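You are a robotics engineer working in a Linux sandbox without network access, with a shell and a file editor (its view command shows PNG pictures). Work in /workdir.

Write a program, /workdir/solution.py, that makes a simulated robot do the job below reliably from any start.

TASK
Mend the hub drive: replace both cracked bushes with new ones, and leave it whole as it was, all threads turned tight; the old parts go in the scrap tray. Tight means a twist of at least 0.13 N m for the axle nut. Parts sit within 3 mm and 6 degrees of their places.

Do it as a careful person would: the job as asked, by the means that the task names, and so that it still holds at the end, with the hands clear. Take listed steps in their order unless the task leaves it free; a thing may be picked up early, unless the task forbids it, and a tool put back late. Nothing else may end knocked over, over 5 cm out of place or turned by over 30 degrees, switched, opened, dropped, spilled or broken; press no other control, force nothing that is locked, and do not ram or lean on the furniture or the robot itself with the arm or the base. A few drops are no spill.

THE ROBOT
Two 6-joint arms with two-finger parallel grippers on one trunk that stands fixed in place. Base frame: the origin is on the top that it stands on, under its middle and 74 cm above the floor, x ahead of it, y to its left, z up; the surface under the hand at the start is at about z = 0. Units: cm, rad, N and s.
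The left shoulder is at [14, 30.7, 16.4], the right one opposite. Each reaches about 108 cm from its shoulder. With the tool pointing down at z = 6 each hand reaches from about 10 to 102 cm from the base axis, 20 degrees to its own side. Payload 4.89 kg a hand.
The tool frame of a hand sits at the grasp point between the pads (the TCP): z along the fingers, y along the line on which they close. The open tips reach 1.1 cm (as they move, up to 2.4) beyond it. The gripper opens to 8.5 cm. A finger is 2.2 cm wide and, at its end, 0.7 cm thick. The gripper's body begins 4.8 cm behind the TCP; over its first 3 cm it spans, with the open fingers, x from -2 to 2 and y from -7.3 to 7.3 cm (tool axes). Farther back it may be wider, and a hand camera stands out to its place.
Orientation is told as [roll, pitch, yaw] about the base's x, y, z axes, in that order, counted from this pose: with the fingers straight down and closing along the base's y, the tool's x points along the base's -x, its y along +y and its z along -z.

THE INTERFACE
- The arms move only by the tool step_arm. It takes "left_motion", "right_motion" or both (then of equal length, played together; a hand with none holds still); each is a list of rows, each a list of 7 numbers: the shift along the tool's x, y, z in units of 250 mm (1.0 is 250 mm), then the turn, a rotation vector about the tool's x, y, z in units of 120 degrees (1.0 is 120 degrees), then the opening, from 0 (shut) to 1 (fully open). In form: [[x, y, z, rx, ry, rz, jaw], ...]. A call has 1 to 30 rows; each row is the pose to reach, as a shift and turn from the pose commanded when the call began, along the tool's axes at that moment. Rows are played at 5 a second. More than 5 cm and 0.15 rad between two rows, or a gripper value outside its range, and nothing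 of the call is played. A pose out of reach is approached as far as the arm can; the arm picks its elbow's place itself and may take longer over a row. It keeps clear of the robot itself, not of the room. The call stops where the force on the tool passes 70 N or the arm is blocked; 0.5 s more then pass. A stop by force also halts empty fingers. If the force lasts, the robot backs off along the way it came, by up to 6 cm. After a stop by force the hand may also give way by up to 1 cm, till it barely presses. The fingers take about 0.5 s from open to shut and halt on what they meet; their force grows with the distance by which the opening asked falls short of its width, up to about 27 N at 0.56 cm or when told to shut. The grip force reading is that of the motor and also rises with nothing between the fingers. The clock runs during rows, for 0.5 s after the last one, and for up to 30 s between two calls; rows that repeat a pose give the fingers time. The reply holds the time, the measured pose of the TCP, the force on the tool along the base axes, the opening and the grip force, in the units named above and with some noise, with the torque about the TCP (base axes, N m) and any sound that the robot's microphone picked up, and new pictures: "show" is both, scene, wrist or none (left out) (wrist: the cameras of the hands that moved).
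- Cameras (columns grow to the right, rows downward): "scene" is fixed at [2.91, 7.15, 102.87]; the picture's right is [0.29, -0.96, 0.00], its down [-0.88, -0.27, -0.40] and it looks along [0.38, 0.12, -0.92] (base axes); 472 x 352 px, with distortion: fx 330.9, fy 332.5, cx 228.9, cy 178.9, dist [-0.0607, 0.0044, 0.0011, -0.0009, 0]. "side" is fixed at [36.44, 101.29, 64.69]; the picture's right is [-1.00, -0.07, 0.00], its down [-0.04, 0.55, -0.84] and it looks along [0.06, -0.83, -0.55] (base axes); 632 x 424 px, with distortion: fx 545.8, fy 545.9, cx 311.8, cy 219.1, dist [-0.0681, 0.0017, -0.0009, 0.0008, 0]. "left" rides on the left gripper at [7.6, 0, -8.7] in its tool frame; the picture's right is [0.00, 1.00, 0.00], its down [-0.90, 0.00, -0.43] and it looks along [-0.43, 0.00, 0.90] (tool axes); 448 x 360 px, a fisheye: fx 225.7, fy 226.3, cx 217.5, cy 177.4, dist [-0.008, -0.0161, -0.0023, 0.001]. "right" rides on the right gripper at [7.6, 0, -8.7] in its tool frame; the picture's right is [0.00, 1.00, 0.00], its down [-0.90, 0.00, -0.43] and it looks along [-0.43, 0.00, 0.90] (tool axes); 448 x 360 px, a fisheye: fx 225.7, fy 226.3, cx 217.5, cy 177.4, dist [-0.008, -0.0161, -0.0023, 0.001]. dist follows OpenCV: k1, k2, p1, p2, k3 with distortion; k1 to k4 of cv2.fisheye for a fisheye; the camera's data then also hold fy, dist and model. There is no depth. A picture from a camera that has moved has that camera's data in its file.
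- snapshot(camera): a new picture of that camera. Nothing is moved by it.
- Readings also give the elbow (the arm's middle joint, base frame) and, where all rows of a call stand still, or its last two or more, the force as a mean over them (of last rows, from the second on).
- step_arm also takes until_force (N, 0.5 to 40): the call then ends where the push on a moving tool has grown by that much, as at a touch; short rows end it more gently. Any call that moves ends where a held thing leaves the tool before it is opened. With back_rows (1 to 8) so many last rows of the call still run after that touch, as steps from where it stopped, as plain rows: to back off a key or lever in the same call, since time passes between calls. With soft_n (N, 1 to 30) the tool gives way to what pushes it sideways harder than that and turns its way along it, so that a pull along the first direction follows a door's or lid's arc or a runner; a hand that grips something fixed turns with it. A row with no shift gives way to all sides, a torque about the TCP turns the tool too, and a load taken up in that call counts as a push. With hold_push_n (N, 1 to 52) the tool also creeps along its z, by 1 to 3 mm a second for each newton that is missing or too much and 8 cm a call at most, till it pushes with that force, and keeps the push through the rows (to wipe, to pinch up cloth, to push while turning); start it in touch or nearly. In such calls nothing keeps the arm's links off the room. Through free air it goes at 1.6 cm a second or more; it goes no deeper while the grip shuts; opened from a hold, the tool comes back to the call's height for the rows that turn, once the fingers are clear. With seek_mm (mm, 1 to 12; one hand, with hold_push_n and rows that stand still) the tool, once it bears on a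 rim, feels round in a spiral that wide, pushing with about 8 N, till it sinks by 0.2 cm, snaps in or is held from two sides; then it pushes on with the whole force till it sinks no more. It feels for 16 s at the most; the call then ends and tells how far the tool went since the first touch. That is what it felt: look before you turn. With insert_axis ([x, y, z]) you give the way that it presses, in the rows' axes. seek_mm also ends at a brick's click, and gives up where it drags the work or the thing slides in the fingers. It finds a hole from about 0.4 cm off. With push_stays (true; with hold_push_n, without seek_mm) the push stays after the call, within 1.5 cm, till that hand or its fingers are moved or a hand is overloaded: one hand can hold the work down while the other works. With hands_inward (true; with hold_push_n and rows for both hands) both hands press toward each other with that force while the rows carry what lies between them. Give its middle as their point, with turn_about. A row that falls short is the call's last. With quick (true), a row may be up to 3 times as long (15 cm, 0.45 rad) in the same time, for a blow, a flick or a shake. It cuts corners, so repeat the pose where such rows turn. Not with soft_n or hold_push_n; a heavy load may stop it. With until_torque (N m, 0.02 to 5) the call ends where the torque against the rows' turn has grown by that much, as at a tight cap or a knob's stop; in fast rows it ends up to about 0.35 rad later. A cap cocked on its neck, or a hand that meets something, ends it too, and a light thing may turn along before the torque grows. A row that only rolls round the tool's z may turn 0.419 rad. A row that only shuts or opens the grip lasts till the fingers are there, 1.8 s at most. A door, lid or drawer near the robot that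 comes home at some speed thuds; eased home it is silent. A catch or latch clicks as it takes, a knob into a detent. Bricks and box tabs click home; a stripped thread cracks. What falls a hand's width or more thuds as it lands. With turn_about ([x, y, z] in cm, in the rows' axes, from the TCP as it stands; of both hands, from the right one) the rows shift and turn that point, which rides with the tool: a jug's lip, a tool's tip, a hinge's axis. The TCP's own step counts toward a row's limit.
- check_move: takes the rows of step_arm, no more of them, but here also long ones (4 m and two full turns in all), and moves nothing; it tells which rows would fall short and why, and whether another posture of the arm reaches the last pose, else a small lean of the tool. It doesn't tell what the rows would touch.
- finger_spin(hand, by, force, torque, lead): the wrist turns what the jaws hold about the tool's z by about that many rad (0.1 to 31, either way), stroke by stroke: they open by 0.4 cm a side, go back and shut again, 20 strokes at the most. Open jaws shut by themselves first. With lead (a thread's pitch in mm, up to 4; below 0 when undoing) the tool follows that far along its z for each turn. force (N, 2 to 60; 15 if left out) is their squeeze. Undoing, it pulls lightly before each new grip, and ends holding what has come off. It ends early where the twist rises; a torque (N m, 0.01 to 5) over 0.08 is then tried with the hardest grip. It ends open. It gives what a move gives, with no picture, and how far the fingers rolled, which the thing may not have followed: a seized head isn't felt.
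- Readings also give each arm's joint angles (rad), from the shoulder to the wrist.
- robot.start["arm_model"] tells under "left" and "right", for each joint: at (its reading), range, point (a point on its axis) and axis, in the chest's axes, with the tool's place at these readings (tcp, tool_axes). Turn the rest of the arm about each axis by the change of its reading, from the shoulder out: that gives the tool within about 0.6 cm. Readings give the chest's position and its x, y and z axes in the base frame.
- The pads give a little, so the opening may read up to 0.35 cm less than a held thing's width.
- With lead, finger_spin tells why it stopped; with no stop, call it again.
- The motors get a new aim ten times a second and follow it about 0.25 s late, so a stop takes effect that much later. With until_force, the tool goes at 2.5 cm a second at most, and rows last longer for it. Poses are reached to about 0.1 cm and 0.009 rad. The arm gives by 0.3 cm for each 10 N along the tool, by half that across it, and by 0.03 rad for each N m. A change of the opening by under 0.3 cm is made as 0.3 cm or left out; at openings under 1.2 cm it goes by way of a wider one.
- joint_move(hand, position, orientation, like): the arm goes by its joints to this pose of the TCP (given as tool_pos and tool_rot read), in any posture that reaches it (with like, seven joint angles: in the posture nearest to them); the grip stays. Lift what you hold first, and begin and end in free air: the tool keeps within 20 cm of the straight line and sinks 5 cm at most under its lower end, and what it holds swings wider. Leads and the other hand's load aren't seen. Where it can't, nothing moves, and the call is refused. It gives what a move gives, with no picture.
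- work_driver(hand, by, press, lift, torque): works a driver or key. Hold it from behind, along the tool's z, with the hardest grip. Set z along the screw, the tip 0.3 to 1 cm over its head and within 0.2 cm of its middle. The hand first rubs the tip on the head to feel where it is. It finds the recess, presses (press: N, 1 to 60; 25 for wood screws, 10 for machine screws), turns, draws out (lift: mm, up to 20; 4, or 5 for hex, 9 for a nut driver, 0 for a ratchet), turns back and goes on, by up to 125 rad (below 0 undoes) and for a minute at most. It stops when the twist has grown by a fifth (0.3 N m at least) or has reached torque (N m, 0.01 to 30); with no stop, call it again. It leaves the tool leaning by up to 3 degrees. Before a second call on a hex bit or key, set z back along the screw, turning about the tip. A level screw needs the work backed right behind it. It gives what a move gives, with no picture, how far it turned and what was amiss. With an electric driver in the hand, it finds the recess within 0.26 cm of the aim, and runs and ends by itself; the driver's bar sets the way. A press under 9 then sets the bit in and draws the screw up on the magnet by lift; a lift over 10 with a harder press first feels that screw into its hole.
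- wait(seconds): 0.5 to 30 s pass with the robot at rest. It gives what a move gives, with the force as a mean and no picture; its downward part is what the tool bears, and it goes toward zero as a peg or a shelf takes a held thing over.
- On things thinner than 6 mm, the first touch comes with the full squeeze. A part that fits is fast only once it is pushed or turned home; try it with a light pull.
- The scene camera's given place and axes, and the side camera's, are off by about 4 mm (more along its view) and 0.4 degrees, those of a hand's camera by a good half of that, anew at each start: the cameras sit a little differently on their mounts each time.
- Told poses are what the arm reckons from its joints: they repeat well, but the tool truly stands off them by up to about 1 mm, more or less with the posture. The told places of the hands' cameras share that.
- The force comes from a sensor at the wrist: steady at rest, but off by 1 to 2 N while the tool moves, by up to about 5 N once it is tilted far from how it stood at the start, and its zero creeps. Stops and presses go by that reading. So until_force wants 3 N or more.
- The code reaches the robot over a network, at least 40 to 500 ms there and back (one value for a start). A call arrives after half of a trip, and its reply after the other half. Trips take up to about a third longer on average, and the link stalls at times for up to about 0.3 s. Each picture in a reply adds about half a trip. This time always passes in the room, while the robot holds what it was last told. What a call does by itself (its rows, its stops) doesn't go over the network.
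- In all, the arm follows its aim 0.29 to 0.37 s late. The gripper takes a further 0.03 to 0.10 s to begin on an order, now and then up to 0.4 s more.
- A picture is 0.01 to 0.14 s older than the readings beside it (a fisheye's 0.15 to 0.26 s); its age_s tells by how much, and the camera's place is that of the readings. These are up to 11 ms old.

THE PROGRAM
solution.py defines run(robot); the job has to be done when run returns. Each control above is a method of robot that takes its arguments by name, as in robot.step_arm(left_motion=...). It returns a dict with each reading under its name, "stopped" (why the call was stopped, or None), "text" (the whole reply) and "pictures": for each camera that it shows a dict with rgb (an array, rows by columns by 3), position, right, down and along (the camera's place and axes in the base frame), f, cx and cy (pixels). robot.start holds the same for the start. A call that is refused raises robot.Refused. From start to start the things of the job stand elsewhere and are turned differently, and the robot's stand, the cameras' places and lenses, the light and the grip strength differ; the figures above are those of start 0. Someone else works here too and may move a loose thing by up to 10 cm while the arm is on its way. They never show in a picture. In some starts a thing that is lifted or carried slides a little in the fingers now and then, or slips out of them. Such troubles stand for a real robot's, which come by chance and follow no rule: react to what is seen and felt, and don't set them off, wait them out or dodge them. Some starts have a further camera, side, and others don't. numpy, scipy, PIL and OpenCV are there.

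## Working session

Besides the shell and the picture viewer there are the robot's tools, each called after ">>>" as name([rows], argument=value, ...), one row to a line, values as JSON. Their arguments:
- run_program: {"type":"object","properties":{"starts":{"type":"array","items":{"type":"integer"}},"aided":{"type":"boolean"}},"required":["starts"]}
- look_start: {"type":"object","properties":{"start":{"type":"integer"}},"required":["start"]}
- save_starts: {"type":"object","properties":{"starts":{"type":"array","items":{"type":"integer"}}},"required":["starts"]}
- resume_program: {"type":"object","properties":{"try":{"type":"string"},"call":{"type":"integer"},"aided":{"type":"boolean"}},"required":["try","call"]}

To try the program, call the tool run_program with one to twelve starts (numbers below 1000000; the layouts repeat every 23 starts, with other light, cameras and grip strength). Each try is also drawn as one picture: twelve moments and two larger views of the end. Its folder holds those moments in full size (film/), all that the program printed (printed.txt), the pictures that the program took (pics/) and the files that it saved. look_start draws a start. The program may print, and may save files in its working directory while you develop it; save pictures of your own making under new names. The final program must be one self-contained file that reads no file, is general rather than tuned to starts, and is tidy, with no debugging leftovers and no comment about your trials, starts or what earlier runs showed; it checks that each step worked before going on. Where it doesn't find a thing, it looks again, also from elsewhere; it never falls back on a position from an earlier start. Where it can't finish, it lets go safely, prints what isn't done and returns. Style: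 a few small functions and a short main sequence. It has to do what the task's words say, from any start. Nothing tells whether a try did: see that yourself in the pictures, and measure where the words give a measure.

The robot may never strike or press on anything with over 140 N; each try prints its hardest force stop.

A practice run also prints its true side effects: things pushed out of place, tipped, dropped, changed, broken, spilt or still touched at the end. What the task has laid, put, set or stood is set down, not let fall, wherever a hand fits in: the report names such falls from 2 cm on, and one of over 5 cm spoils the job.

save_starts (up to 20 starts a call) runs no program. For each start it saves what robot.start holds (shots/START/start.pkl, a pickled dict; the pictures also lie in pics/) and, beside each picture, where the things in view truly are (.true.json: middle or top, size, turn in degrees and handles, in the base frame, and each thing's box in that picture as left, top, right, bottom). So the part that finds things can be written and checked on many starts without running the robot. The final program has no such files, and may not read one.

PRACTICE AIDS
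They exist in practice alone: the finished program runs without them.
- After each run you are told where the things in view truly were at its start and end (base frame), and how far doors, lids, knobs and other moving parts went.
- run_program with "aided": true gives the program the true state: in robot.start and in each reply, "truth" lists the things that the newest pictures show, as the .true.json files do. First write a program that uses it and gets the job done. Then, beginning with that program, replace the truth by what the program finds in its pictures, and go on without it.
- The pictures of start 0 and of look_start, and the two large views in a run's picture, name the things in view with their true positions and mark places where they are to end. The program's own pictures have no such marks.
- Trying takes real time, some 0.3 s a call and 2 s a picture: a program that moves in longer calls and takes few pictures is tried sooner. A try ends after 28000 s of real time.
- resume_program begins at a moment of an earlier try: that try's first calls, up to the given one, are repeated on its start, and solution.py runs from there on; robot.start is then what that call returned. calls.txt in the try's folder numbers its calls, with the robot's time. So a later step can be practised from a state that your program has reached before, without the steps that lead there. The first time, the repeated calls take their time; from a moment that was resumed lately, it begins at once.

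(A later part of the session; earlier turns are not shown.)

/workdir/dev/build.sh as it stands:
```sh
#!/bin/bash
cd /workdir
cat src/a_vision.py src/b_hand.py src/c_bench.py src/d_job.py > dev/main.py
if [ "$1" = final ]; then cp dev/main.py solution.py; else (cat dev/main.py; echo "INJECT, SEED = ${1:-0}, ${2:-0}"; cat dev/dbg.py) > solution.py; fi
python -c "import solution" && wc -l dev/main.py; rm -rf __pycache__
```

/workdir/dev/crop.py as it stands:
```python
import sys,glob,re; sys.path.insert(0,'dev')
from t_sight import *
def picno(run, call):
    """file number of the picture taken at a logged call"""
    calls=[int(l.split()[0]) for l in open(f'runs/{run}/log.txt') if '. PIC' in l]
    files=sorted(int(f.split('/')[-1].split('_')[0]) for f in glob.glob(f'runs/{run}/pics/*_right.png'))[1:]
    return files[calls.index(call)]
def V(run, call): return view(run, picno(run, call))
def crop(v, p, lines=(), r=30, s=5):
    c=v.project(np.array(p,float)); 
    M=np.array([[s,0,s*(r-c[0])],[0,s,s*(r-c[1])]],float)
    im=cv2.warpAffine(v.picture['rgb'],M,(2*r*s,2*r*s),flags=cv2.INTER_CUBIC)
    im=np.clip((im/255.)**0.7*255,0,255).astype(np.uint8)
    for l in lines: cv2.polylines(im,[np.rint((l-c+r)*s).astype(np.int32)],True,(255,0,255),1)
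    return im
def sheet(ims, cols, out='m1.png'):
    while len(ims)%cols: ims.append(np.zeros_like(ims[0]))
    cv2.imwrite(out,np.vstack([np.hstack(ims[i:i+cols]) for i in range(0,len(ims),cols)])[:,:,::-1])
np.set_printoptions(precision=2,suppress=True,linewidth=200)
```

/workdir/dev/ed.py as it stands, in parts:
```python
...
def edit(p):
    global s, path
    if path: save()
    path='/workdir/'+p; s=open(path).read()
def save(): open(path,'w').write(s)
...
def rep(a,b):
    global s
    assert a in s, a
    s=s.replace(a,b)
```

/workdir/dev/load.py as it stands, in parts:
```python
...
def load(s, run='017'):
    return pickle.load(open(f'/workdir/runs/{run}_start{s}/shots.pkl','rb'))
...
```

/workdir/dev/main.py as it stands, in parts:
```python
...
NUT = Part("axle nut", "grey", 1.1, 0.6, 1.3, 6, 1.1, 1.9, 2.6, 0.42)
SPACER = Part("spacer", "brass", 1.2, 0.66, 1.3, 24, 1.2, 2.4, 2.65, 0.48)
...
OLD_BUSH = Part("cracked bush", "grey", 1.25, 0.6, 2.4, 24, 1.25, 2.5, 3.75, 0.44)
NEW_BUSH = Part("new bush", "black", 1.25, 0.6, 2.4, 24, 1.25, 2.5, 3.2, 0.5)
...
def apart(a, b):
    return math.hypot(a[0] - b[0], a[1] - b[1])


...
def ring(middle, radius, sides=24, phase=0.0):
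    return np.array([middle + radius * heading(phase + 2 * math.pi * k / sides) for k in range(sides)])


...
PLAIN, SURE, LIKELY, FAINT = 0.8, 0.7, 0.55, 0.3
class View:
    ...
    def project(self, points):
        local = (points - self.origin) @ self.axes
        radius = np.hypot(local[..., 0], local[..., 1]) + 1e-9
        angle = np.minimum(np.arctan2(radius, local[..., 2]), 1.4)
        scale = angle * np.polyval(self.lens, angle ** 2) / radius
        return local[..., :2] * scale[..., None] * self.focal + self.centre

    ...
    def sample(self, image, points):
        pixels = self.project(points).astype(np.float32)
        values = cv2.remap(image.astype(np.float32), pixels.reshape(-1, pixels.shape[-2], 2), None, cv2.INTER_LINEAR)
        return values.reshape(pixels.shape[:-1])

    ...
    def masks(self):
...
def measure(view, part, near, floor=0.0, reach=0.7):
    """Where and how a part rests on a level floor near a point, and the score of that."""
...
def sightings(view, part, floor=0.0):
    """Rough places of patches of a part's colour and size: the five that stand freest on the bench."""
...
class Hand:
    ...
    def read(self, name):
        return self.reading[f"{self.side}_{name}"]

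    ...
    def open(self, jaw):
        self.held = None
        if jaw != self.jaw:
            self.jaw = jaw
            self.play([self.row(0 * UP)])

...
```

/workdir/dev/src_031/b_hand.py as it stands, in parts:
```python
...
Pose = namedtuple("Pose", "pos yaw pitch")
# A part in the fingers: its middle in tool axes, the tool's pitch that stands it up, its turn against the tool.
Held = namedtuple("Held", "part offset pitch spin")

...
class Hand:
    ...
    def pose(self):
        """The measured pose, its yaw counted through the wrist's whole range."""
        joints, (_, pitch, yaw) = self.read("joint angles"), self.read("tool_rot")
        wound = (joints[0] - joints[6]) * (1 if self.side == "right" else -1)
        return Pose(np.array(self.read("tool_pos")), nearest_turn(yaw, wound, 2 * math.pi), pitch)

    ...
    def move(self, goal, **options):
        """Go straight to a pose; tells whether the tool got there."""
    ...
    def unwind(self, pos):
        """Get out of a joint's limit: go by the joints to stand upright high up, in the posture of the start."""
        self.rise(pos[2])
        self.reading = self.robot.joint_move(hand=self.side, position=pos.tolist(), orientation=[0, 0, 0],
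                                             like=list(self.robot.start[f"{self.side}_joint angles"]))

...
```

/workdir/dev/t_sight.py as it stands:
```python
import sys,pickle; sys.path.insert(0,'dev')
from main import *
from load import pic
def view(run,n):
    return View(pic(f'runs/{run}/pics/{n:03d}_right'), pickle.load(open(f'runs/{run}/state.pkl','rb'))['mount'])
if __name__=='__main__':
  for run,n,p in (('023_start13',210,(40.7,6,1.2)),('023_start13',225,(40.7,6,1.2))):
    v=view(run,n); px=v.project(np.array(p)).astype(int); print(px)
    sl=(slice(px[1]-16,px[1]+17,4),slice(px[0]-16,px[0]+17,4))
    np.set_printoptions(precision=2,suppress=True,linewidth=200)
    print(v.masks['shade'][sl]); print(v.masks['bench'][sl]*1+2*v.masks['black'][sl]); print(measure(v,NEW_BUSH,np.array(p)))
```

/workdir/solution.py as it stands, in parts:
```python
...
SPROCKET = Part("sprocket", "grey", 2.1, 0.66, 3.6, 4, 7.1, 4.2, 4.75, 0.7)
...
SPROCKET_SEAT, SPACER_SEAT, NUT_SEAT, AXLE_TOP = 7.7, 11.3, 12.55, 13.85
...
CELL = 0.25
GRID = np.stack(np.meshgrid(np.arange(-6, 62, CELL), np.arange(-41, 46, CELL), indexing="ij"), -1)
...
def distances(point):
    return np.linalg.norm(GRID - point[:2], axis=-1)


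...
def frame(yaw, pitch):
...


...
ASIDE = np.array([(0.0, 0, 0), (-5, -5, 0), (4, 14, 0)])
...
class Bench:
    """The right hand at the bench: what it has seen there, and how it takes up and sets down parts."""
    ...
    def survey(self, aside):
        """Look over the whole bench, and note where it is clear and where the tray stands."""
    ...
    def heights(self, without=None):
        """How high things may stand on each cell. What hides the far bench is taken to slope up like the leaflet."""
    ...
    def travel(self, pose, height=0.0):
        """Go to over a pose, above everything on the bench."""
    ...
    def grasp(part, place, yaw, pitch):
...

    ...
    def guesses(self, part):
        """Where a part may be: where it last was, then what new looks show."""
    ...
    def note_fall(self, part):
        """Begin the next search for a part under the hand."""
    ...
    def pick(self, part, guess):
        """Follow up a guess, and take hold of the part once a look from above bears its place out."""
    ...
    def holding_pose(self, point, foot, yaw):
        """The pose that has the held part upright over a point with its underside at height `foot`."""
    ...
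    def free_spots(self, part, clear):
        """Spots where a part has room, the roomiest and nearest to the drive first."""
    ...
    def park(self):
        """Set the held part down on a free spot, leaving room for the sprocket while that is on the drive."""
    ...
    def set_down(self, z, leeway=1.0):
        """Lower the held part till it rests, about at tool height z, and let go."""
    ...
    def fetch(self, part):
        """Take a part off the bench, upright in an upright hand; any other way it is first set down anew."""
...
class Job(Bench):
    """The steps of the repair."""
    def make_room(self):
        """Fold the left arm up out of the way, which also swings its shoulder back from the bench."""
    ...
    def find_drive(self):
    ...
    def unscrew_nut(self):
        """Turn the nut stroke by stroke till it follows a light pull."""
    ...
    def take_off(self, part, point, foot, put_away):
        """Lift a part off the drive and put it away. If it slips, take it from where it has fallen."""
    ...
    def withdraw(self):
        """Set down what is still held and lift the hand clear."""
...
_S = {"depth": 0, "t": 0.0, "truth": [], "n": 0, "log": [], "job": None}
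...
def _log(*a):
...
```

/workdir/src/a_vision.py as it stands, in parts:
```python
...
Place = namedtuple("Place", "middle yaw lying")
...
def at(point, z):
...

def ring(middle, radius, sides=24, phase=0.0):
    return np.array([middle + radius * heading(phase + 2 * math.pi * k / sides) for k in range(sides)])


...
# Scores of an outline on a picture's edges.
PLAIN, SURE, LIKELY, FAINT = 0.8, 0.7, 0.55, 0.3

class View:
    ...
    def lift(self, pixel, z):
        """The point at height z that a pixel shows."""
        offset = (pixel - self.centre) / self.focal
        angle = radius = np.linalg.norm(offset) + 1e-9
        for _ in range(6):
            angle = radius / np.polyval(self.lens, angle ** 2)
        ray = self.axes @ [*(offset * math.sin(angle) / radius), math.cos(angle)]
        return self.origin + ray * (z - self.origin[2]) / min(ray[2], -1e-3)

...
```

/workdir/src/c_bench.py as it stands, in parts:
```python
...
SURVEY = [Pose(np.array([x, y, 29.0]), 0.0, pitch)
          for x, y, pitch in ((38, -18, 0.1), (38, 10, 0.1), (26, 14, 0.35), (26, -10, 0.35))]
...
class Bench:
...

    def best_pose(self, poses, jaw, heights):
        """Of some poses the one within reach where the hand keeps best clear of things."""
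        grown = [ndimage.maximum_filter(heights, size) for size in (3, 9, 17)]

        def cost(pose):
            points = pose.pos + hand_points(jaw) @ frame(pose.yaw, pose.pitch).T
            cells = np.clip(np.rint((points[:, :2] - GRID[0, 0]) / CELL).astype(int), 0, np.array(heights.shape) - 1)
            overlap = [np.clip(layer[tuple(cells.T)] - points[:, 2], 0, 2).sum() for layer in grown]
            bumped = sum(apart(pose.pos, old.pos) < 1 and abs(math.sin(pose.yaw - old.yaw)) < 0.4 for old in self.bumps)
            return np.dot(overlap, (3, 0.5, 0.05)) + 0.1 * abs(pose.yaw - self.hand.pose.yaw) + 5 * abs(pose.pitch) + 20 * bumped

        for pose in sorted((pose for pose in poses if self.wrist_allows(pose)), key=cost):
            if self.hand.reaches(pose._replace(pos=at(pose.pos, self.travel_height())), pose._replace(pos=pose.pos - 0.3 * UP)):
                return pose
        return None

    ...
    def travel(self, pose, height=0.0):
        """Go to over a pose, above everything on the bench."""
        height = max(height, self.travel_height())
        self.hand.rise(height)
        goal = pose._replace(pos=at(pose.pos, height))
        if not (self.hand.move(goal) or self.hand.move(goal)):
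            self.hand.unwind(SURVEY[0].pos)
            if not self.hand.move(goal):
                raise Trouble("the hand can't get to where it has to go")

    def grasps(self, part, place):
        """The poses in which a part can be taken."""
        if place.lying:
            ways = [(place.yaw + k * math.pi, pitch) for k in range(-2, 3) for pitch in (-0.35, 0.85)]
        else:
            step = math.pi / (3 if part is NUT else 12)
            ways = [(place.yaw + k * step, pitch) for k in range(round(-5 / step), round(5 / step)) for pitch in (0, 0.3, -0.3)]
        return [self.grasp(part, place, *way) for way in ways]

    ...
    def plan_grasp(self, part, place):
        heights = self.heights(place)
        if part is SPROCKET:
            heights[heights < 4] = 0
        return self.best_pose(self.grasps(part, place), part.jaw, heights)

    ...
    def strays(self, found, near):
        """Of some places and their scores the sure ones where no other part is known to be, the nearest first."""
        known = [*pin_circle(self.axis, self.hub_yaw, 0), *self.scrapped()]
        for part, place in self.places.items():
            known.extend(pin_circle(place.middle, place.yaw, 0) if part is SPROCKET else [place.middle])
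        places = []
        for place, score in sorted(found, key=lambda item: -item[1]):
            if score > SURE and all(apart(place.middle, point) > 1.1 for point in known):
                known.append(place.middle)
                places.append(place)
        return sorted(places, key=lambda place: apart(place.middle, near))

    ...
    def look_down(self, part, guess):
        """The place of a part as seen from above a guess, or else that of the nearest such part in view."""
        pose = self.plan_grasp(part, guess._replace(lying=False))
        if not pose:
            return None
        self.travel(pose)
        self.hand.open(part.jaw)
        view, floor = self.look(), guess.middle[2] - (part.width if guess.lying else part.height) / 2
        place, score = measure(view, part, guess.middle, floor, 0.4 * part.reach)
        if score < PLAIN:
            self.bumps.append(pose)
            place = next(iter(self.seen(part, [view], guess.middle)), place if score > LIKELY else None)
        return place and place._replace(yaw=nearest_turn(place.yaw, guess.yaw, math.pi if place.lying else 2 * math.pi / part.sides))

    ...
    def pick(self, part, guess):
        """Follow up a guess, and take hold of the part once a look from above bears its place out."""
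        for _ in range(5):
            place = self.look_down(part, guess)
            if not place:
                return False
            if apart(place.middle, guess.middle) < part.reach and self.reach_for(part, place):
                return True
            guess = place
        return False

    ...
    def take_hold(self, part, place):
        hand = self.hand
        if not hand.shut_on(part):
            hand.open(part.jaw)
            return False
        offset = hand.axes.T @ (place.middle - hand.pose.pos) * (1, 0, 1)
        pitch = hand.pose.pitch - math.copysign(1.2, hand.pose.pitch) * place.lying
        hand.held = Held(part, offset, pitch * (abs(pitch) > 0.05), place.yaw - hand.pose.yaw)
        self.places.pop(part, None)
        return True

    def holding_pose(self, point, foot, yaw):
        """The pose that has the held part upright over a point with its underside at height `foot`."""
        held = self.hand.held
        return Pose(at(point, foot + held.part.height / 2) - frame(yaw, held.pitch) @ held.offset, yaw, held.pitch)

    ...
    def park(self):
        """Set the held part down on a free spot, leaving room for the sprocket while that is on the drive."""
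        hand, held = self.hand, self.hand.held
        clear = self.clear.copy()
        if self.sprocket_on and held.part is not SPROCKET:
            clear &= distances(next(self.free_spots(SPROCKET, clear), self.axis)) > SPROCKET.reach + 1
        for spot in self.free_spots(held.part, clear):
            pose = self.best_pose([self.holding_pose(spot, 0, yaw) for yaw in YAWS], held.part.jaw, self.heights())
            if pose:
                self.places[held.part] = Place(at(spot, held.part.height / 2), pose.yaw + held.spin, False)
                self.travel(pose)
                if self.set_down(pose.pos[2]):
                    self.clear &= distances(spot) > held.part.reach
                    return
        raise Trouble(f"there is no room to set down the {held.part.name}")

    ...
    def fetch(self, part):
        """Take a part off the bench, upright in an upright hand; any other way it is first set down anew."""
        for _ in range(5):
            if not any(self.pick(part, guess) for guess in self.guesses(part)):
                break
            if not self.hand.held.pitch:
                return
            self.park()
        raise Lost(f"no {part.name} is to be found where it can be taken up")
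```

View /workdir/m1.png

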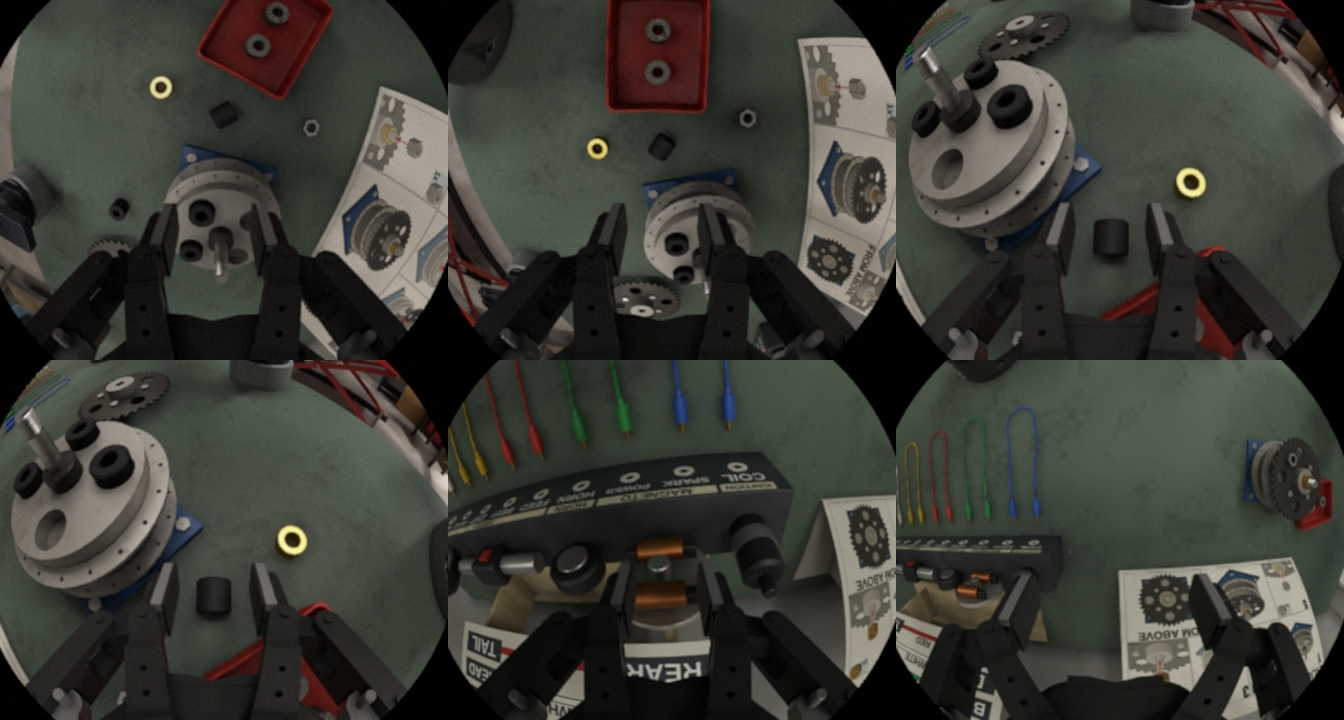

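```bash
cd /workdir; cat > dev/t119.py <<'EOF'
from crop import *
run='034_start119'; ims=[]
st=pickle.load(open(f'runs/{run}/state.pkl','rb'))
for call in (277,283,287):
    v=V(run,call); m=v.masks
    r=[measure(v,NUT,p,reach=0.44) for p in sightings(v,NUT)]
    print(call,[(pl.middle[:2].round(1).tolist(),round(float(s),2)) for pl,s in r])
    im=v.picture['rgb'].copy(); im[m['bench']]=(0,160,0); im[m['red']]=(255,0,0)
    for pl,s in r: cv2.circle(im,tuple(v.project(pl.middle).astype(int)),8,(255,255,0),1)
    ims.append(im)
c=cv2.resize((st['clear']*255).astype(np.uint8),(448,360),interpolation=cv2.INTER_NEAREST); ims.append(np.dstack([c]*3))
sheet(ims,2)
EOF
python dev/t119.py
```

```text
277 [([62.6, 37.0], 0.37), ([45.3, -38.6], 0.71), ([35.2, 39.6], 0.2), ([47.1, -26.3], 0.3), ([36.3, 32.4], 0.77)]
283 [([29.7, -36.2], 0.18), ([48.0, -26.3], 0.29), ([-5.5, -34.9], 0.41), ([30.6, 30.4], 0.55), ([35.8, 33.0], 0.66)]
287 [([46.7, -38.4], 0.59), ([52.0, -16.8], 0.43), ([47.9, -39.7], 0.71), ([46.7, -28.3], 0.64)]
```

View /workdir/m1.png

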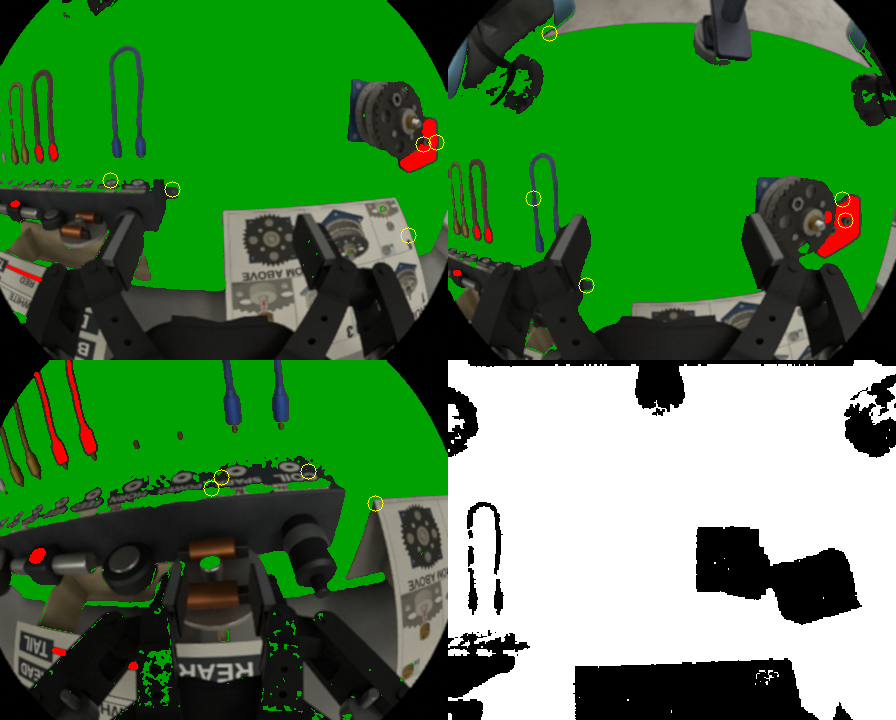

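```bash
cd /workdir; cat > dev/t_rig.py <<'EOF'
from crop import *
import main, multiprocessing as mp
data=pickle.load(open('dev/set.pkl','rb'))[::3]
for d in sorted(glob.glob('runs/03[124]_start*')):
    run=d[5:]; files=sorted(int(f.split('/')[-1].split('_')[0]) for f in glob.glob(f'{d}/pics/*_right.png'))[1:]
    data+=[(run,files[0],29,{}),(run,files[3],29,{})]
N={'axle nut':NUT,'axle spacer':SPACER,'new bush':NEW_BUSH,'cracked bush':OLD_BUSH}
def one(item):
    run,n,z,cur=item; v=view(run,n); out=[]
    L,G,W=v.tones; b=v.masks['bench']; L0,G0=np.median(L[b]),np.median(G[b])
    for name,part in N.items():
        T=[np.array(p) for (k,p) in cur if k==name and p[2]<2.5]
        for p in sightings(v,part):
            true=any(apart(t,p)<1 for t in T); rig=p[0]>43 and p[1]<-24
            if not (true or rig): continue
            pl,s=measure(v,part,p,reach=0.4*part.reach)
            if s<SURE: continue
            R=np.vstack([ring(p,part.reach+r) for r in (0.4,0.8,1.2)]); m=v.sample(b,R)>0.5
            if m.sum()>5: out.append((name,true,np.median(v.sample(L,R)[m])-L0,np.median(v.sample(G,R)[m])/G0,s,run,n,p))
    return out
if __name__=='__main__':
    cv2.setNumThreads(1)
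    R=sum(mp.Pool(2).map(one,data,8),[])
    for t in (True,False):
        r=[x for x in R if x[1]==t]; A=np.array([x[2:5] for x in r]); q=(0,.01,.05,.5,.95,1)
        print(t,len(r),'light',np.quantile(A[:,0],q),'green',np.quantile(A[:,1],q),'score',np.quantile(A[:,2],q))
    import collections; print(collections.Counter(x[0] for x in R if not x[1]))
    for x in sorted([x for x in R if not x[1]],key=lambda x:-x[2])[:8]: print(x[0],np.array(x[2:5]),*x[5:])
EOF
dev/build.sh >/dev/null; python dev/t_rig.py
```

```text
True 1234 light [-0.63 -0.41 -0.33 -0.06  0.17  0.34] green [0.7  0.78 0.83 0.96 1.06 1.16] score [0.7  0.72 0.78 0.96 0.99 1.  ]
False 17 light [-0.69 -0.69 -0.69 -0.53 -0.11 -0.07] green [0.7  0.7  0.71 0.77 0.95 0.96] score [0.7  0.7  0.7  0.72 0.81 0.82]
Counter({'axle nut': 10, 'cracked bush': 4, 'new bush': 3})
axle nut [-0.07  0.89  0.7 ] 029_start15 659 [ 48.   -35.75   0.65]
axle nut [-0.11  0.88  0.71] 026_start20 19 [ 47.5  -36.     0.65]
axle nut [-0.18  0.77  0.77] 023_start18 202 [ 46.   -36.25   0.65]
cracked bush [-0.19  0.93  0.71] 029_start4 221 [ 45.  -41.    1.2]
new bush [-0.21  0.94  0.71] 029_start15 147 [ 45.75 -37.5    1.2 ]
new bush [-0.27  0.96  0.72] 032_start40 16 [ 61.75 -27.75   1.2 ]
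new bush [-0.29  0.95  0.72] 031_start40 16 [ 61.75 -28.     1.2 ]
axle nut [-0.51  0.77  0.82] 023_start1 217 [ 45.75 -41.     0.65]
```

```bash
cd /workdir; PYTHONPATH=dev:$PYTHONPATH python - <<'EOF'
from ed import *
edit('src/a_vision.py')
rep('''def ring(middle''','''def half_height(part, lying):
    return (part.width if lying else part.height) / 2


def ring(middle''')
rep('PLAIN, SURE, LIKELY, FAINT = 0.8,','PLAIN, SURE, LIKELY, FAINT = 0.82,')
save()
edit('src/b_hand.py')
rep('''# A part in the fingers: its middle in tool axes, the tool's pitch that stands it up, its turn against the tool.
Held = namedtuple("Held", "part offset pitch spin")''','''# A part in the fingers: its middle in tool axes, the tool's pitch for setting it down, its turn
# against the tool, and whether it then lies on its side.
Held = namedtuple("Held", "part offset pitch spin lying")''')
save()
edit('src/c_bench.py')
rep('''    def best_pose(self, poses, jaw, heights):
        """Of some poses the one within reach where the hand keeps best clear of things."""''',
'''    def best_pose(self, poses, jaw, heights, leaning=False):
        """Of some poses the one within reach where the hand keeps best clear of things, rather upright or rather leaning."""''')
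rep('''            return np.dot(overlap, (3, 0.5, 0.05)) + 0.1 * abs(pose.yaw - self.hand.pose.yaw) + 5 * abs(pose.pitch) + 20 * bumped
''','''            effort = 0.1 * abs(pose.yaw - self.hand.pose.yaw) + 5 * abs(pose.pitch) + 8 * (leaning and not pose.pitch)
            return np.dot(overlap, (3, 0.5, 0.05)) + effort + 20 * bumped
''')
rep('''        if not (self.hand.move(goal) or self.hand.move(goal)):
            self.hand.unwind(SURVEY[0].pos)
            if not self.hand.move(goal):''','''        if not (self.hand.move(goal) or self.hand.move(goal, until_force=10)):
            self.hand.unwind(SURVEY[0].pos)
            if not self.hand.move(goal, until_force=10):''')
rep('''        """The poses in which a part can be taken."""
        if place.lying:
            ways = [(place.yaw + k * math.pi, pitch) for k in range(-2, 3) for pitch in (-0.35, 0.85)]
''','''        """The poses in which a part can be taken. A leaning hand can stand a lying part up, an upright one only move it."""
        if place.lying:
            ways = [(place.yaw + k * math.pi, pitch) for k in range(-2, 3) for pitch in (-0.35, 0, 0.85)]
            ways += [(place.yaw + (k + 0.5) * math.pi, 0) for k in range(-3, 3) if part.height > part.width - 0.3]
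''')
rep('''        return self.best_pose(self.grasps(part, place), part.jaw, heights)''','''        return self.best_pose(self.grasps(part, place), part.jaw, heights, place.lying)''')
rep('''        """Of some places and their scores the sure ones where no other part is known to be, the nearest first."""''',
'''        """Of some places and their scores the sure ones where no other part is known to be, the nearest first.

        Far from the drive there are things that resemble the parts, so the match has to be closer there.
        """''')
rep('''            if score > SURE and all(apart(place.middle, point) > 1.1 for point in known):''',
'''            enough = SURE if apart(place.middle, self.axis) < 32 else PLAIN
            if score > enough and all(apart(place.middle, point) > 1.1 for point in known):''')
rep('''guess.middle[2] - (part.width if guess.lying else part.height) / 2''','''guess.middle[2] - half_height(part, guess.lying)''')
rep('''        pitch = hand.pose.pitch - math.copysign(1.2, hand.pose.pitch) * place.lying
        hand.held = Held(part, offset, pitch * (abs(pitch) > 0.05), place.yaw - hand.pose.yaw)
''','''        _, yaw, pitch = hand.pose
        if abs(pitch) < 0.05:
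            hand.held = Held(part, offset, 0.0, place.yaw - yaw, place.lying)
        else:
            hand.held = Held(part, offset, pitch - math.copysign(1.2, pitch) * place.lying, place.yaw - yaw, False)
''')
rep('''        """The pose that has the held part upright over a point with its underside at height `foot`."""
        held = self.hand.held
        return Pose(at(point, foot + held.part.height / 2) - frame''','''        """The pose that has the held part over a point with its underside at height `foot`."""
        held = self.hand.held
        return Pose(at(point, foot + half_height(held.part, held.lying)) - frame''')
rep('''Place(at(spot, held.part.height / 2), pose.yaw + held.spin, False)''','''Place(at(spot, half_height(held.part, held.lying)), pose.yaw + held.spin, held.lying)''')
rep('''            if not self.hand.held.pitch:
                return''','''            if not (self.hand.held.pitch or self.hand.held.lying):
                return''')
rep('''        for _ in range(5):
            if not any(self.pick''','''        for _ in range(6):
            if not any(self.pick''')
save()
EOF
dev/build.sh; cat dev/h_lie.py; cat dev/h_awk.py
```

```text
1031 dev/main.py

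# ---- harness: parts lying on their side
def _run(robot):
    job = Job(robot); hand = job.hand; rng = robot.rng
    job.make_room(); job.find_drive(); job.unscrew_nut()
    for part, foot in ((NUT, NUT_SEAT + 0.75), (SPACER, SPACER_SEAT)):
        job.take_off(part, job.axis, foot, job.park)
    res = []
    for k in range(6):
        part = (NEW_BUSH, NUT, NEW_BUSH, SPACER, NEW_BUSH, NUT)[k]
        try:
            job.survey(ASIDE[0])
            job.grasps = lambda p, pl: [job.grasp(p, pl, pl.yaw + i * math.pi / 3, -0.4) for i in range(-5, 6)]
            ok = any(job.pick(part, g) for g in job.guesses(part))
            del job.grasps
            if not ok: res.append("nopick"); continue
            held = hand.held
            spots = list(job.free_spots(part, job.clear))[:4]
            spot = spots[rng.integers(len(spots))]
            pitch = hand.pose.pitch + 1.35
            poses = [Pose(at(spot, part.width / 2 + 0.3) - frame(y, pitch) @ held.offset, y, pitch) for y in np.arange(-4, 5, 0.26)]
            pose = job.best_pose(poses, part.jaw, job.heights())
            if not pose: res.append("nopose"); job.park(); continue
            job.travel(pose); job.set_down(pose.pos[2])
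            job.places[part] = Place(at(spot, part.height / 2), 0.0, False)
            job.travel(Pose(job.axis, 0.0, 0.0))
            _log("TEST", part.name, spot); t0 = _S["t"]
            first = []
            _th = job.take_hold
            job.take_hold = lambda p, pl: (first.append(pl), _th(p, pl))[1]
            try:
                job.fetch(part)
            finally:
                del job.take_hold
            res.append(f"{part.name[:3]} {apart(first[0].middle, spot):.1f} {''.join('UL'[p.lying] for p in first)} {_S['t'] - t0:.0f}s")
            _log("RESULT", res[-1])
            job.park()
        except (Trouble, Slipped) as e:
            res.append(f"{part.name[:3]} {type(e).__name__}"); _log("RESULT FAIL", e)
            if isinstance(e, Slipped): job.note_fall(part)
            if hand.held: job.park()
    job.withdraw()
    print("; ".join(res))

# ---- harness: parts in awkward spots, with a wrong memory of their place
def _run(robot):
    job = Job(robot); hand = job.hand; rng = robot.rng
    job.make_room(); job.find_drive(); job.unscrew_nut()
    for part, foot in ((NUT, NUT_SEAT + 0.75), (SPACER, SPACER_SEAT)):
        job.take_off(part, job.axis, foot, job.park)
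    if rng.random() < 0.4:
        job.take_off(SPROCKET, job.axis, SPROCKET_SEAT, job.park)
    res = []
    for k in range(9):
        part = (NUT, SPACER, NEW_BUSH)[k % 3]
        try:
            job.survey(ASIDE[0])
            job.fetch(part)
            clear = job.clear | (distances(hand.pose.pos) < 2.2)
            room = ndimage.distance_transform_edt(np.pad(clear, 1))[1:-1, 1:-1] * CELL - part.reach
            ok = (room > 0.5) & (room < 1.5) & (distances(job.axis) < 32) & (distances(job.base) > 22) & (GRID[..., 0] > 8) & (distances(job.axis) > 8.3)
            ok &= (distances(job.axis) < 12) if rng.random() < 0.4 else ok
            for _ in range(20):
                spot = GRID[ok][rng.integers(ok.sum())]
                pose = job.best_pose([job.holding_pose(spot, 0, yaw) for yaw in np.arange(-4, 5, math.pi / 12)], part.jaw, job.heights())
                if pose:
                    job.travel(pose)
                    if job.set_down(pose.pos[2]): break
            far = GRID[(room > 2) & (abs(distances(spot) - 8) < 2)]
            wrong = far[rng.integers(len(far))] if len(far) else spot
            job.places[part] = Place(at(wrong, part.height / 2), 0.0, False)
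            job.travel(Pose(job.axis, 0.0, 0.0))
            _log("TEST", part.name, spot, "from axis", round(apart(spot, job.axis), 1)); t0 = _S["t"]
            first = []
            _th = job.take_hold
            job.take_hold = lambda p, pl: (first.append(pl), _th(p, pl))[1]
            try:
                job.fetch(part)
            finally:
                del job.take_hold
            res.append(f"{part.name[:3]} {apart(first[0].middle, spot):.1f} {_S['t'] - t0:.0f}s")
            _log("RESULT", res[-1])
            job.park()
        except (Trouble, Slipped) as e:
            res.append(f"{part.name[:3]} {type(e).__name__}"); _log("RESULT FAIL", e)
            if isinstance(e, Slipped): job.note_fall(part)
            if hand.held: job.park()
    job.withdraw()
    print("; ".join(res))
```

```bash
cd /workdir; cat > dev/h_lawk.py <<'EOF'

# ---- harness: parts lying on their side in awkward spots
def _run(robot):
    job = Job(robot); hand = job.hand; rng = robot.rng
    job.make_room(); job.find_drive(); job.unscrew_nut()
    for part, foot in ((NUT, NUT_SEAT + 0.75), (SPACER, SPACER_SEAT)):
        job.take_off(part, job.axis, foot, job.park)
    if rng.random() < 0.5:
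        job.take_off(SPROCKET, job.axis, SPROCKET_SEAT, job.park)
    res = []
    for k in range(5):
        part = (NEW_BUSH, NUT, NEW_BUSH, SPACER, NEW_BUSH)[k]
        try:
            job.survey(ASIDE[0])
            job.grasps = lambda p, pl: [job.grasp(p, pl, pl.yaw + i * math.pi / 3, -0.4) for i in range(-5, 6)]
            ok = any(job.pick(part, g) for g in job.guesses(part))
            del job.grasps
            if not ok: res.append("nopick"); continue
            held = hand.held
            spot = next(job.free_spots(part, job.clear))
            pitch = hand.pose.pitch + 1.35
            poses = [Pose(at(spot, part.width / 2 + 0.3) - frame(y, pitch) @ held.offset, y, pitch) for y in np.arange(-4, 5, 0.26)]
            pose = job.best_pose(poses, part.jaw, job.heights())
            if not pose: res.append("nopose"); job.park(); continue
            job.travel(pose); job.set_down(pose.pos[2])
            job.places[part] = Place(at(spot, part.height / 2), 0.0, False)
            job.grasps = lambda p, pl: [g for g in Bench.grasps(job, p, pl) if g.pitch == 0]
            ok = any(job.pick(part, g) for g in job.guesses(part))
            del job.grasps
            if not ok: res.append("nopick2"); continue
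            clear = job.clear | (distances(hand.pose.pos) < 2.2)
            room = ndimage.distance_transform_edt(np.pad(clear, 1))[1:-1, 1:-1] * CELL - part.reach
            ok = (room > 0.4) & (room < 1.5) & (distances(job.axis) < 26) & (distances(job.base) > 28) & (GRID[..., 0] > 10) & (distances(job.axis) > 8.3)
            ok &= (distances(job.axis) < 12) if rng.random() < 0.4 else ok
            for _ in range(20):
                spot = GRID[ok][rng.integers(ok.sum())]
                y0 = rng.uniform(0, 1.5)
                pose = job.best_pose([job.holding_pose(spot, 0, yaw + y0) for yaw in np.arange(-4.7, 5, math.pi / 2)], part.jaw, job.heights())
                if pose:
                    job.travel(pose)
                    if job.set_down(pose.pos[2]): break
            job.places[part] = Place(at(spot, part.height / 2) + (*rng.normal(0, 2, 2), 0), 0.0, False)
            job.travel(Pose(job.axis, 0.0, 0.0))
            _log("TEST", part.name, spot); t0 = _S["t"]; b0 = sum("STOP" in l and "until_force': 6" in l for l in _S["log"])
            first = []
            _th = job.take_hold
            job.take_hold = lambda p, pl: (first.append((pl, hand.pose.pitch)), _th(p, pl))[1]
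            try:
                job.fetch(part)
            finally:
                del job.take_hold
            res.append(f"{part.name[:3]} {apart(first[0][0].middle, spot):.1f} {''.join(('UL' if abs(t) > 0.05 else 'ul')[p.lying] for p, t in first)} {_S['t'] - t0:.0f}s")
            _log("RESULT", res[-1])
            job.park()
        except (Trouble, Slipped) as e:
            res.append(f"{part.name[:3]} {type(e).__name__}"); _log("RESULT FAIL", e)
            if isinstance(e, Slipped): job.note_fall(part)
            if hand.held: job.park()
    job.withdraw()
    print("; ".join(res))
EOF
cat dev/h_lawk.py >> solution.py
```

```text
(no output)
```

>>> run_program(starts=[115,121,122,123,124,125], aided=true)

```text
start 115: the program ran to its end; ended at 1433 s after 613 calls; force stops 0; side effects: none; picture: runs/035_start115/film.png
truly, at the start (base frame, cm): new bush middle [30.5, 18.4, 1.2], turned -96.0 degrees; new bush middle [18.3, 2.8, 1.2], turned -157.0 degrees; chain sprocket middle [31.5, 8.0, 9.5], turned -90.0 degrees; axle spacer middle [31.5, 8.0, 11.9], turned -90.0 degrees; axle nut middle [31.5, 8.0, 13.2], turned -90.0 degrees; scrap top [30.7, 29.4, 0.4], turned -103.0 degrees; leaflet middle [58.8, 9.2, 13.3], turned -87.0 degrees
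truly, at the end (base frame, cm): 
new 0.1 llLu 156s; axl 0.1 Lu 62s; new 21.5 u 24s; spa 0.8 lLu 108s; new 8.6 llLu 157s
injected 0 slips 0

start 121: the program ran to its end; ended at 1175 s after 512 calls; force stops 0; side effects: none; picture: runs/035_start121/film.png
truly, at the start (base frame, cm): new bush middle [22.6, -19.5, 1.2], turned -106.0 degrees; new bush middle [45.3, 3.1, 1.2], turned -101.0 degrees; chain sprocket middle [31.5, 8.0, 9.5], turned -90.0 degrees; axle spacer middle [31.5, 8.0, 11.9], turned -90.0 degrees; axle nut middle [31.5, 8.0, 13.2], turned -90.0 degrees; scrap top [32.8, 22.9, 0.4], turned -102.0 degrees; leaflet middle [59.6, 12.5, 13.3], turned -93.0 degrees; scrap tray middle [32.8, 22.9, 1.8], turned -102.0 degrees
truly, at the end (base frame, cm): new bush middle [28.8, -14.0, 1.2], turned 175.0 degrees; new bush middle [17.0, 3.0, 1.3], turned -1.0 degrees; new bush middle [29.0, 10.5, 7.9], turned -90.0 degrees; new bush middle [29.0, 5.5, 7.9], turned -90.0 degrees; chain sprocket middle [16.6, -8.0, 1.8], turned -90.0 degrees; axle spacer middle [36.8, -0.4, 0.7], turned -76.0 degrees; axle nut middle [43.0, 7.9, 0.7], turned 62.0 degrees; cracked bush middle [34.0, 5.5, 7.9], turned -90.0 degrees; cracked bush middle [34.0, 10.5, 7.9], turned -90.0 degrees; scrap top [33.0, 23.1, 0.4], turned -102.0 degrees; scrap tray middle [33.0, 23.1, 1.8], turned -102.0 degrees
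new 0.6 lu 66s; axl 0.1 LUu 108s; new 0.3 Lu 61s; new Slipped; spa 0.1 lLu 134s; spa Slipped; new Slipped
injected 0 slips 3

start 122: the program ran to its end; ended at 1821 s after 877 calls; force stops 1, the hardest at 70 N; side effects: none; picture: runs/035_start122/film.png
truly, at the start (base frame, cm): new bush middle [23.2, -17.3, 1.2], turned -16.0 degrees; new bush middle [46.1, 12.5, 1.2], turned 104.0 degrees; chain sprocket middle [31.5, 8.0, 9.5], turned -90.0 degrees; axle spacer middle [31.5, 8.0, 11.9], turned -90.0 degrees; axle nut middle [31.5, 8.0, 13.2], turned -90.0 degrees; scrap top [23.8, 24.8, 0.4], turned -88.0 degrees; leaflet middle [62.2, 16.0, 13.3], turned -89.0 degrees
truly, at the end (base frame, cm): 
new 0.1 lLu 98s; axl 0.1 Lu 59s; new 0.1 Lu 60s; nopick2; new 0.2 lLLu 133s
injected 0 slips 0

start 123: the program ran to its end; ended at 1306 s after 658 calls; force stops 0; side effects: none; picture: runs/035_start123/film.png
truly, at the start (base frame, cm): new bush middle [22.4, -13.1, 1.2], turned -93.0 degrees; new bush middle [18.4, -21.3, 1.2], turned -115.0 degrees; chain sprocket middle [31.5, 3.0, 9.5], turned -90.0 degrees; axle spacer middle [31.5, 3.0, 11.9], turned -90.0 degrees; axle nut middle [31.5, 3.0, 13.2], turned -90.0 degrees; scrap top [28.5, 23.5, 0.4], turned -71.0 degrees; leaflet middle [53.9, 15.4, 13.3], turned -90.0 degrees; blue plug middle [39.4, -41.6, 0.7], turned -90.0 degrees; scrap tray middle [28.5, 23.5, 1.8], turned -71.0 degrees
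truly, at the end (base frame, cm): new bush middle [23.1, 0.1, 1.2], turned 7.0 degrees; new bush middle [20.6, 14.4, 1.2], turned -78.0 degrees; new bush middle [29.0, 5.5, 7.9], turned -90.0 degrees; new bush middle [29.0, 0.5, 7.9], turned -90.0 degrees; chain sprocket middle [41.8, -16.9, 1.8], turned -89.0 degrees; axle spacer middle [23.4, -8.0, 0.7], turned 100.0 degrees; axle nut middle [37.1, 14.3, 0.7], turned 176.0 degrees; cracked bush middle [34.0, 0.5, 7.9], turned -90.0 degrees; cracked bush middle [34.0, 5.5, 7.9], turned -90.0 degrees; scrap top [28.2, 24.1, 0.4], turned -73.0 degrees; scrap tray middle [28.2, 24.1, 1.8], turned -73.0 degrees; leaflet middle [53.9, 15.4, 13.3], turned -90.0 degrees
new 0.1 Lu 54s; axl 0.1 lLu 122s; new 21.9 Uu 66s; spa 0.2 Lu 59s; new 0.3 LLu 97s
injected 0 slips 0

start 124: the program ran to its end; ended at 1859 s after 859 calls; force stops 1, the hardest at 70 N; side effects: none; picture: runs/035_start124/film.png
truly, at the start (base frame, cm): new bush middle [20.2, -14.3, 1.2], turned 7.0 degrees; new bush middle [17.4, 4.9, 1.2], turned 108.0 degrees; new bush middle [29.0, 10.6, 7.9], turned -90.0 degrees; chain sprocket middle [31.5, 8.0, 9.5], turned -90.0 degrees; axle spacer middle [31.5, 8.0, 11.9], turned -90.0 degrees; axle nut middle [31.5, 8.0, 13.2], turned -90.0 degrees; cracked bush middle [34.0, 5.5, 7.9], turned -90.0 degrees; scrap top [17.3, 16.6, 0.4], turned 148.0 degrees; leaflet middle [55.9, 17.6, 13.3], turned -89.0 degrees
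truly, at the end (base frame, cm): new bush middle [25.5, -3.7, 1.2], turned -114.0 degrees; new bush middle [44.1, 8.0, 1.2], turned 159.0 degrees; new bush middle [28.9, 10.6, 7.9], turned -90.0 degrees; new bush middle [29.0, 5.5, 7.9], turned -90.0 degrees; chain sprocket middle [32.1, 28.8, 1.8], turned -90.0 degrees; axle spacer middle [31.9, -3.2, 1.2], turned -111.0 degrees; axle nut middle [43.3, 11.0, 0.7], turned 146.0 degrees; cracked bush middle [34.0, 5.5, 7.9], turned -90.0 degrees; cracked bush middle [34.0, 10.6, 7.9], turned -90.0 degrees; scrap top [17.3, 16.6, 0.4], turned 148.0 degrees; scrap tray middle [17.3, 16.6, 1.8], turned 148.0 degrees
new 0.2 LLu 121s; axl 0.1 Lu 80s; new 0.2 Uu 59s; nopick2; new 0.1 Lu 80s
injected 0 slips 0

start 125: the program ran to its end; ended at 1097 s after 591 calls; force stops 0; side effects: none; picture: runs/035_start125/film.png
truly, at the start (base frame, cm): new bush middle [31.6, -4.4, 1.2], turned 86.0 degrees; new bush middle [15.1, 12.9, 1.2], turned 42.0 degrees; chain sprocket middle [31.5, 8.0, 9.5], turned -90.0 degrees; axle spacer middle [31.5, 8.0, 11.9], turned -90.0 degrees; axle nut middle [31.5, 8.0, 13.2], turned -90.0 degrees; scrap top [28.0, 27.2, 0.4], turned -109.0 degrees; leaflet middle [54.8, -2.3, 13.3], turned -88.0 degrees; scrap tray middle [28.0, 27.2, 1.8], turned -109.0 degrees
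truly, at the end (base frame, cm): new bush middle [39.8, -4.4, 1.2], turned 157.0 degrees; new bush middle [15.1, 12.9, 1.2], turned 42.0 degrees; chain sprocket middle [31.5, 7.9, 9.5], turned -90.0 degrees; axle spacer middle [33.5, -2.9, 1.2], turned 24.0 degrees; axle nut middle [38.1, 20.0, 0.7], turned 73.0 degrees; scrap top [28.0, 27.2, 0.4], turned -109.0 degrees; leaflet middle [54.8, -2.3, 13.3], turned -88.0 degrees; blue plug middle [39.4, -36.6, 0.7], turned -90.0 degrees; scrap tray middle [28.0, 27.2, 1.8], turned -109.0 degrees
new 0.3 lLu 99s; axl 0.1 Lu 60s; axl Slipped; new 0.1 lLu 108s; new Slipped; spa Slipped; new 0.1 Lu 71s
injected 0 slips 3
```

```bash
cd /workdir; for s in 122 124; do echo == $s; grep -n "STOP" runs/035_start$s/log.txt | grep -v "until_force" | cut -c1-260; done; for s in 122 124; do n=$(grep -n "STOP" runs/035_start$s/log.txt | grep -v until_force | head -1 | cut -d: -f1); echo == $s; sed -n "$((n-14)),$((n+5))p" runs/035_start$s/log.txt | grep -v "> best_pose" | cut -c1-170; done
```

```text
== 122
== 124
== 122
== 124sed: invalid option -- '1'
Usage: sed [OPTION]... {script-only-if-no-other-script} [input-file]...

  -n, --quiet, --silent
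                 suppress automatic printing of pattern space
      --debug
                 annotate program execution
  -e script, --expression=script
                 add the script to the commands to be executed
  -f script-file, --file=script-file
                 add the contents of script-file to the commands to be executed
  --follow-symlinks
                 follow symlinks when processing in place
  -i[SUFFIX], --in-place[=SUFFIX]
                 edit files in place (makes backup if SUFFIX supplied)
  -l N, --line-length=N
                 specify the desired line-wrap length for the 'l' command
  --posix
                 disable all GNU extensions.
  -E, -r, --regexp-extended
                 use extended regular expressions in the script
                 (for portability use POSIX -E).
  -s, --separate
                 consider files as separate rather than as a single,
                 continuous long stream.
      --sandbox
                 operate in sandbox mode (disable e/r/w commands).
  -u, --unbuffered
                 load minimal amounts of data from the input files and flush
                 the output buffers more often
  -z, --null-data
                 separate lines by NUL characters
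      --help     display this help and exit
      --version  output version information and exit

If no -e, --expression, -f, or --file option is given, then the first
non-option argument is taken as the sed script to interpret.  All
remaining arguments are names of input files; if no input files are
specified, then the standard input is read.

GNU sed home page: <https://www.gnu.org/software/sed/>.
General help using GNU software: <https://www.gnu.org/gethelp/>.
sed: invalid option -- '1'
Usage: sed [OPTION]... {script-only-if-no-other-script} [input-file]...

  -n, --quiet, --silent
                 suppress automatic printing of pattern space
      --debug
                 annotate program execution
  -e script, --expression=script
                 add the script to the commands to be executed
  -f script-file, --file=script-file
                 add the contents of script-file to the commands to be executed
  --follow-symlinks
                 follow symlinks when processing in place
  -i[SUFFIX], --in-place[=SUFFIX]
                 edit files in place (makes backup if SUFFIX supplied)
  -l N, --line-length=N
                 specify the desired line-wrap length for the 'l' command
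  --posix
                 disable all GNU extensions.
  -E, -r, --regexp-extended
                 use extended regular expressions in the script
                 (for portability use POSIX -E).
  -s, --separate
                 consider files as separate rather than as a single,
                 continuous long stream.
      --sandbox
                 operate in sandbox mode (disable e/r/w commands).
  -u, --unbuffered
                 load minimal amounts of data from the input files and flush
                 the output buffers more often
  -z, --null-data
                 separate lines by NUL characters
      --help     display this help and exit
      --version  output version information and exit

If no -e, --expression, -f, or --file option is given, then the first
non-option argument is taken as the sed script to interpret.  All
remaining arguments are names of input files; if no input files are
specified, then the standard input is read.

GNU sed home page: <https://www.gnu.org/software/sed/>.
General help using GNU software: <https://www.gnu.org/gethelp/>.
```

```bash
cd /workdir; python - <<'EOF'
import re,numpy as np
for s in (122,124):
    L=open(f'runs/035_start{s}/log.txt').read().split('\n')
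    F=[(np.linalg.norm(eval(m[1])),i) for i,l in enumerate(L) if (m:=re.search(r' F (\[.*?\])',l))]
    print('==',s,[(round(float(f)),L[i].split()[0]) for f,i in sorted(F)[-5:]])
    print(set(re.sub(r'[\d.]+','#',l.split('STOP')[1])[:90] for l in L if 'STOP' in l))
EOF
grep -n -i "force" runs/035_start122/calls.txt | grep -v until_force | head -5; tail -3 runs/035_start122/calls.txt | cut -c1-200
```

```text
== 122 [(4, '54'), (5, '94'), (5, '95'), (5, '92'), (5, '385')]
{' stopped in row # (right hand): the force on the tool passed its limit at # N (the reading', ' stopped in row # (right hand): the force on the tool changed by as much as was asked; the'}
== 124 [(4, '280'), (4, '452'), (5, '97'), (5, '98'), (5, '95')]
{' stopped in row # (right hand): the force on the tool passed its limit at # N (the reading', ' stopped in row # (right hand): the force on the tool changed by as much as was asked; the'}
875 1816.3 s step_arm
876 1817.8 s step_arm
877 1821.2 s step_arm
```

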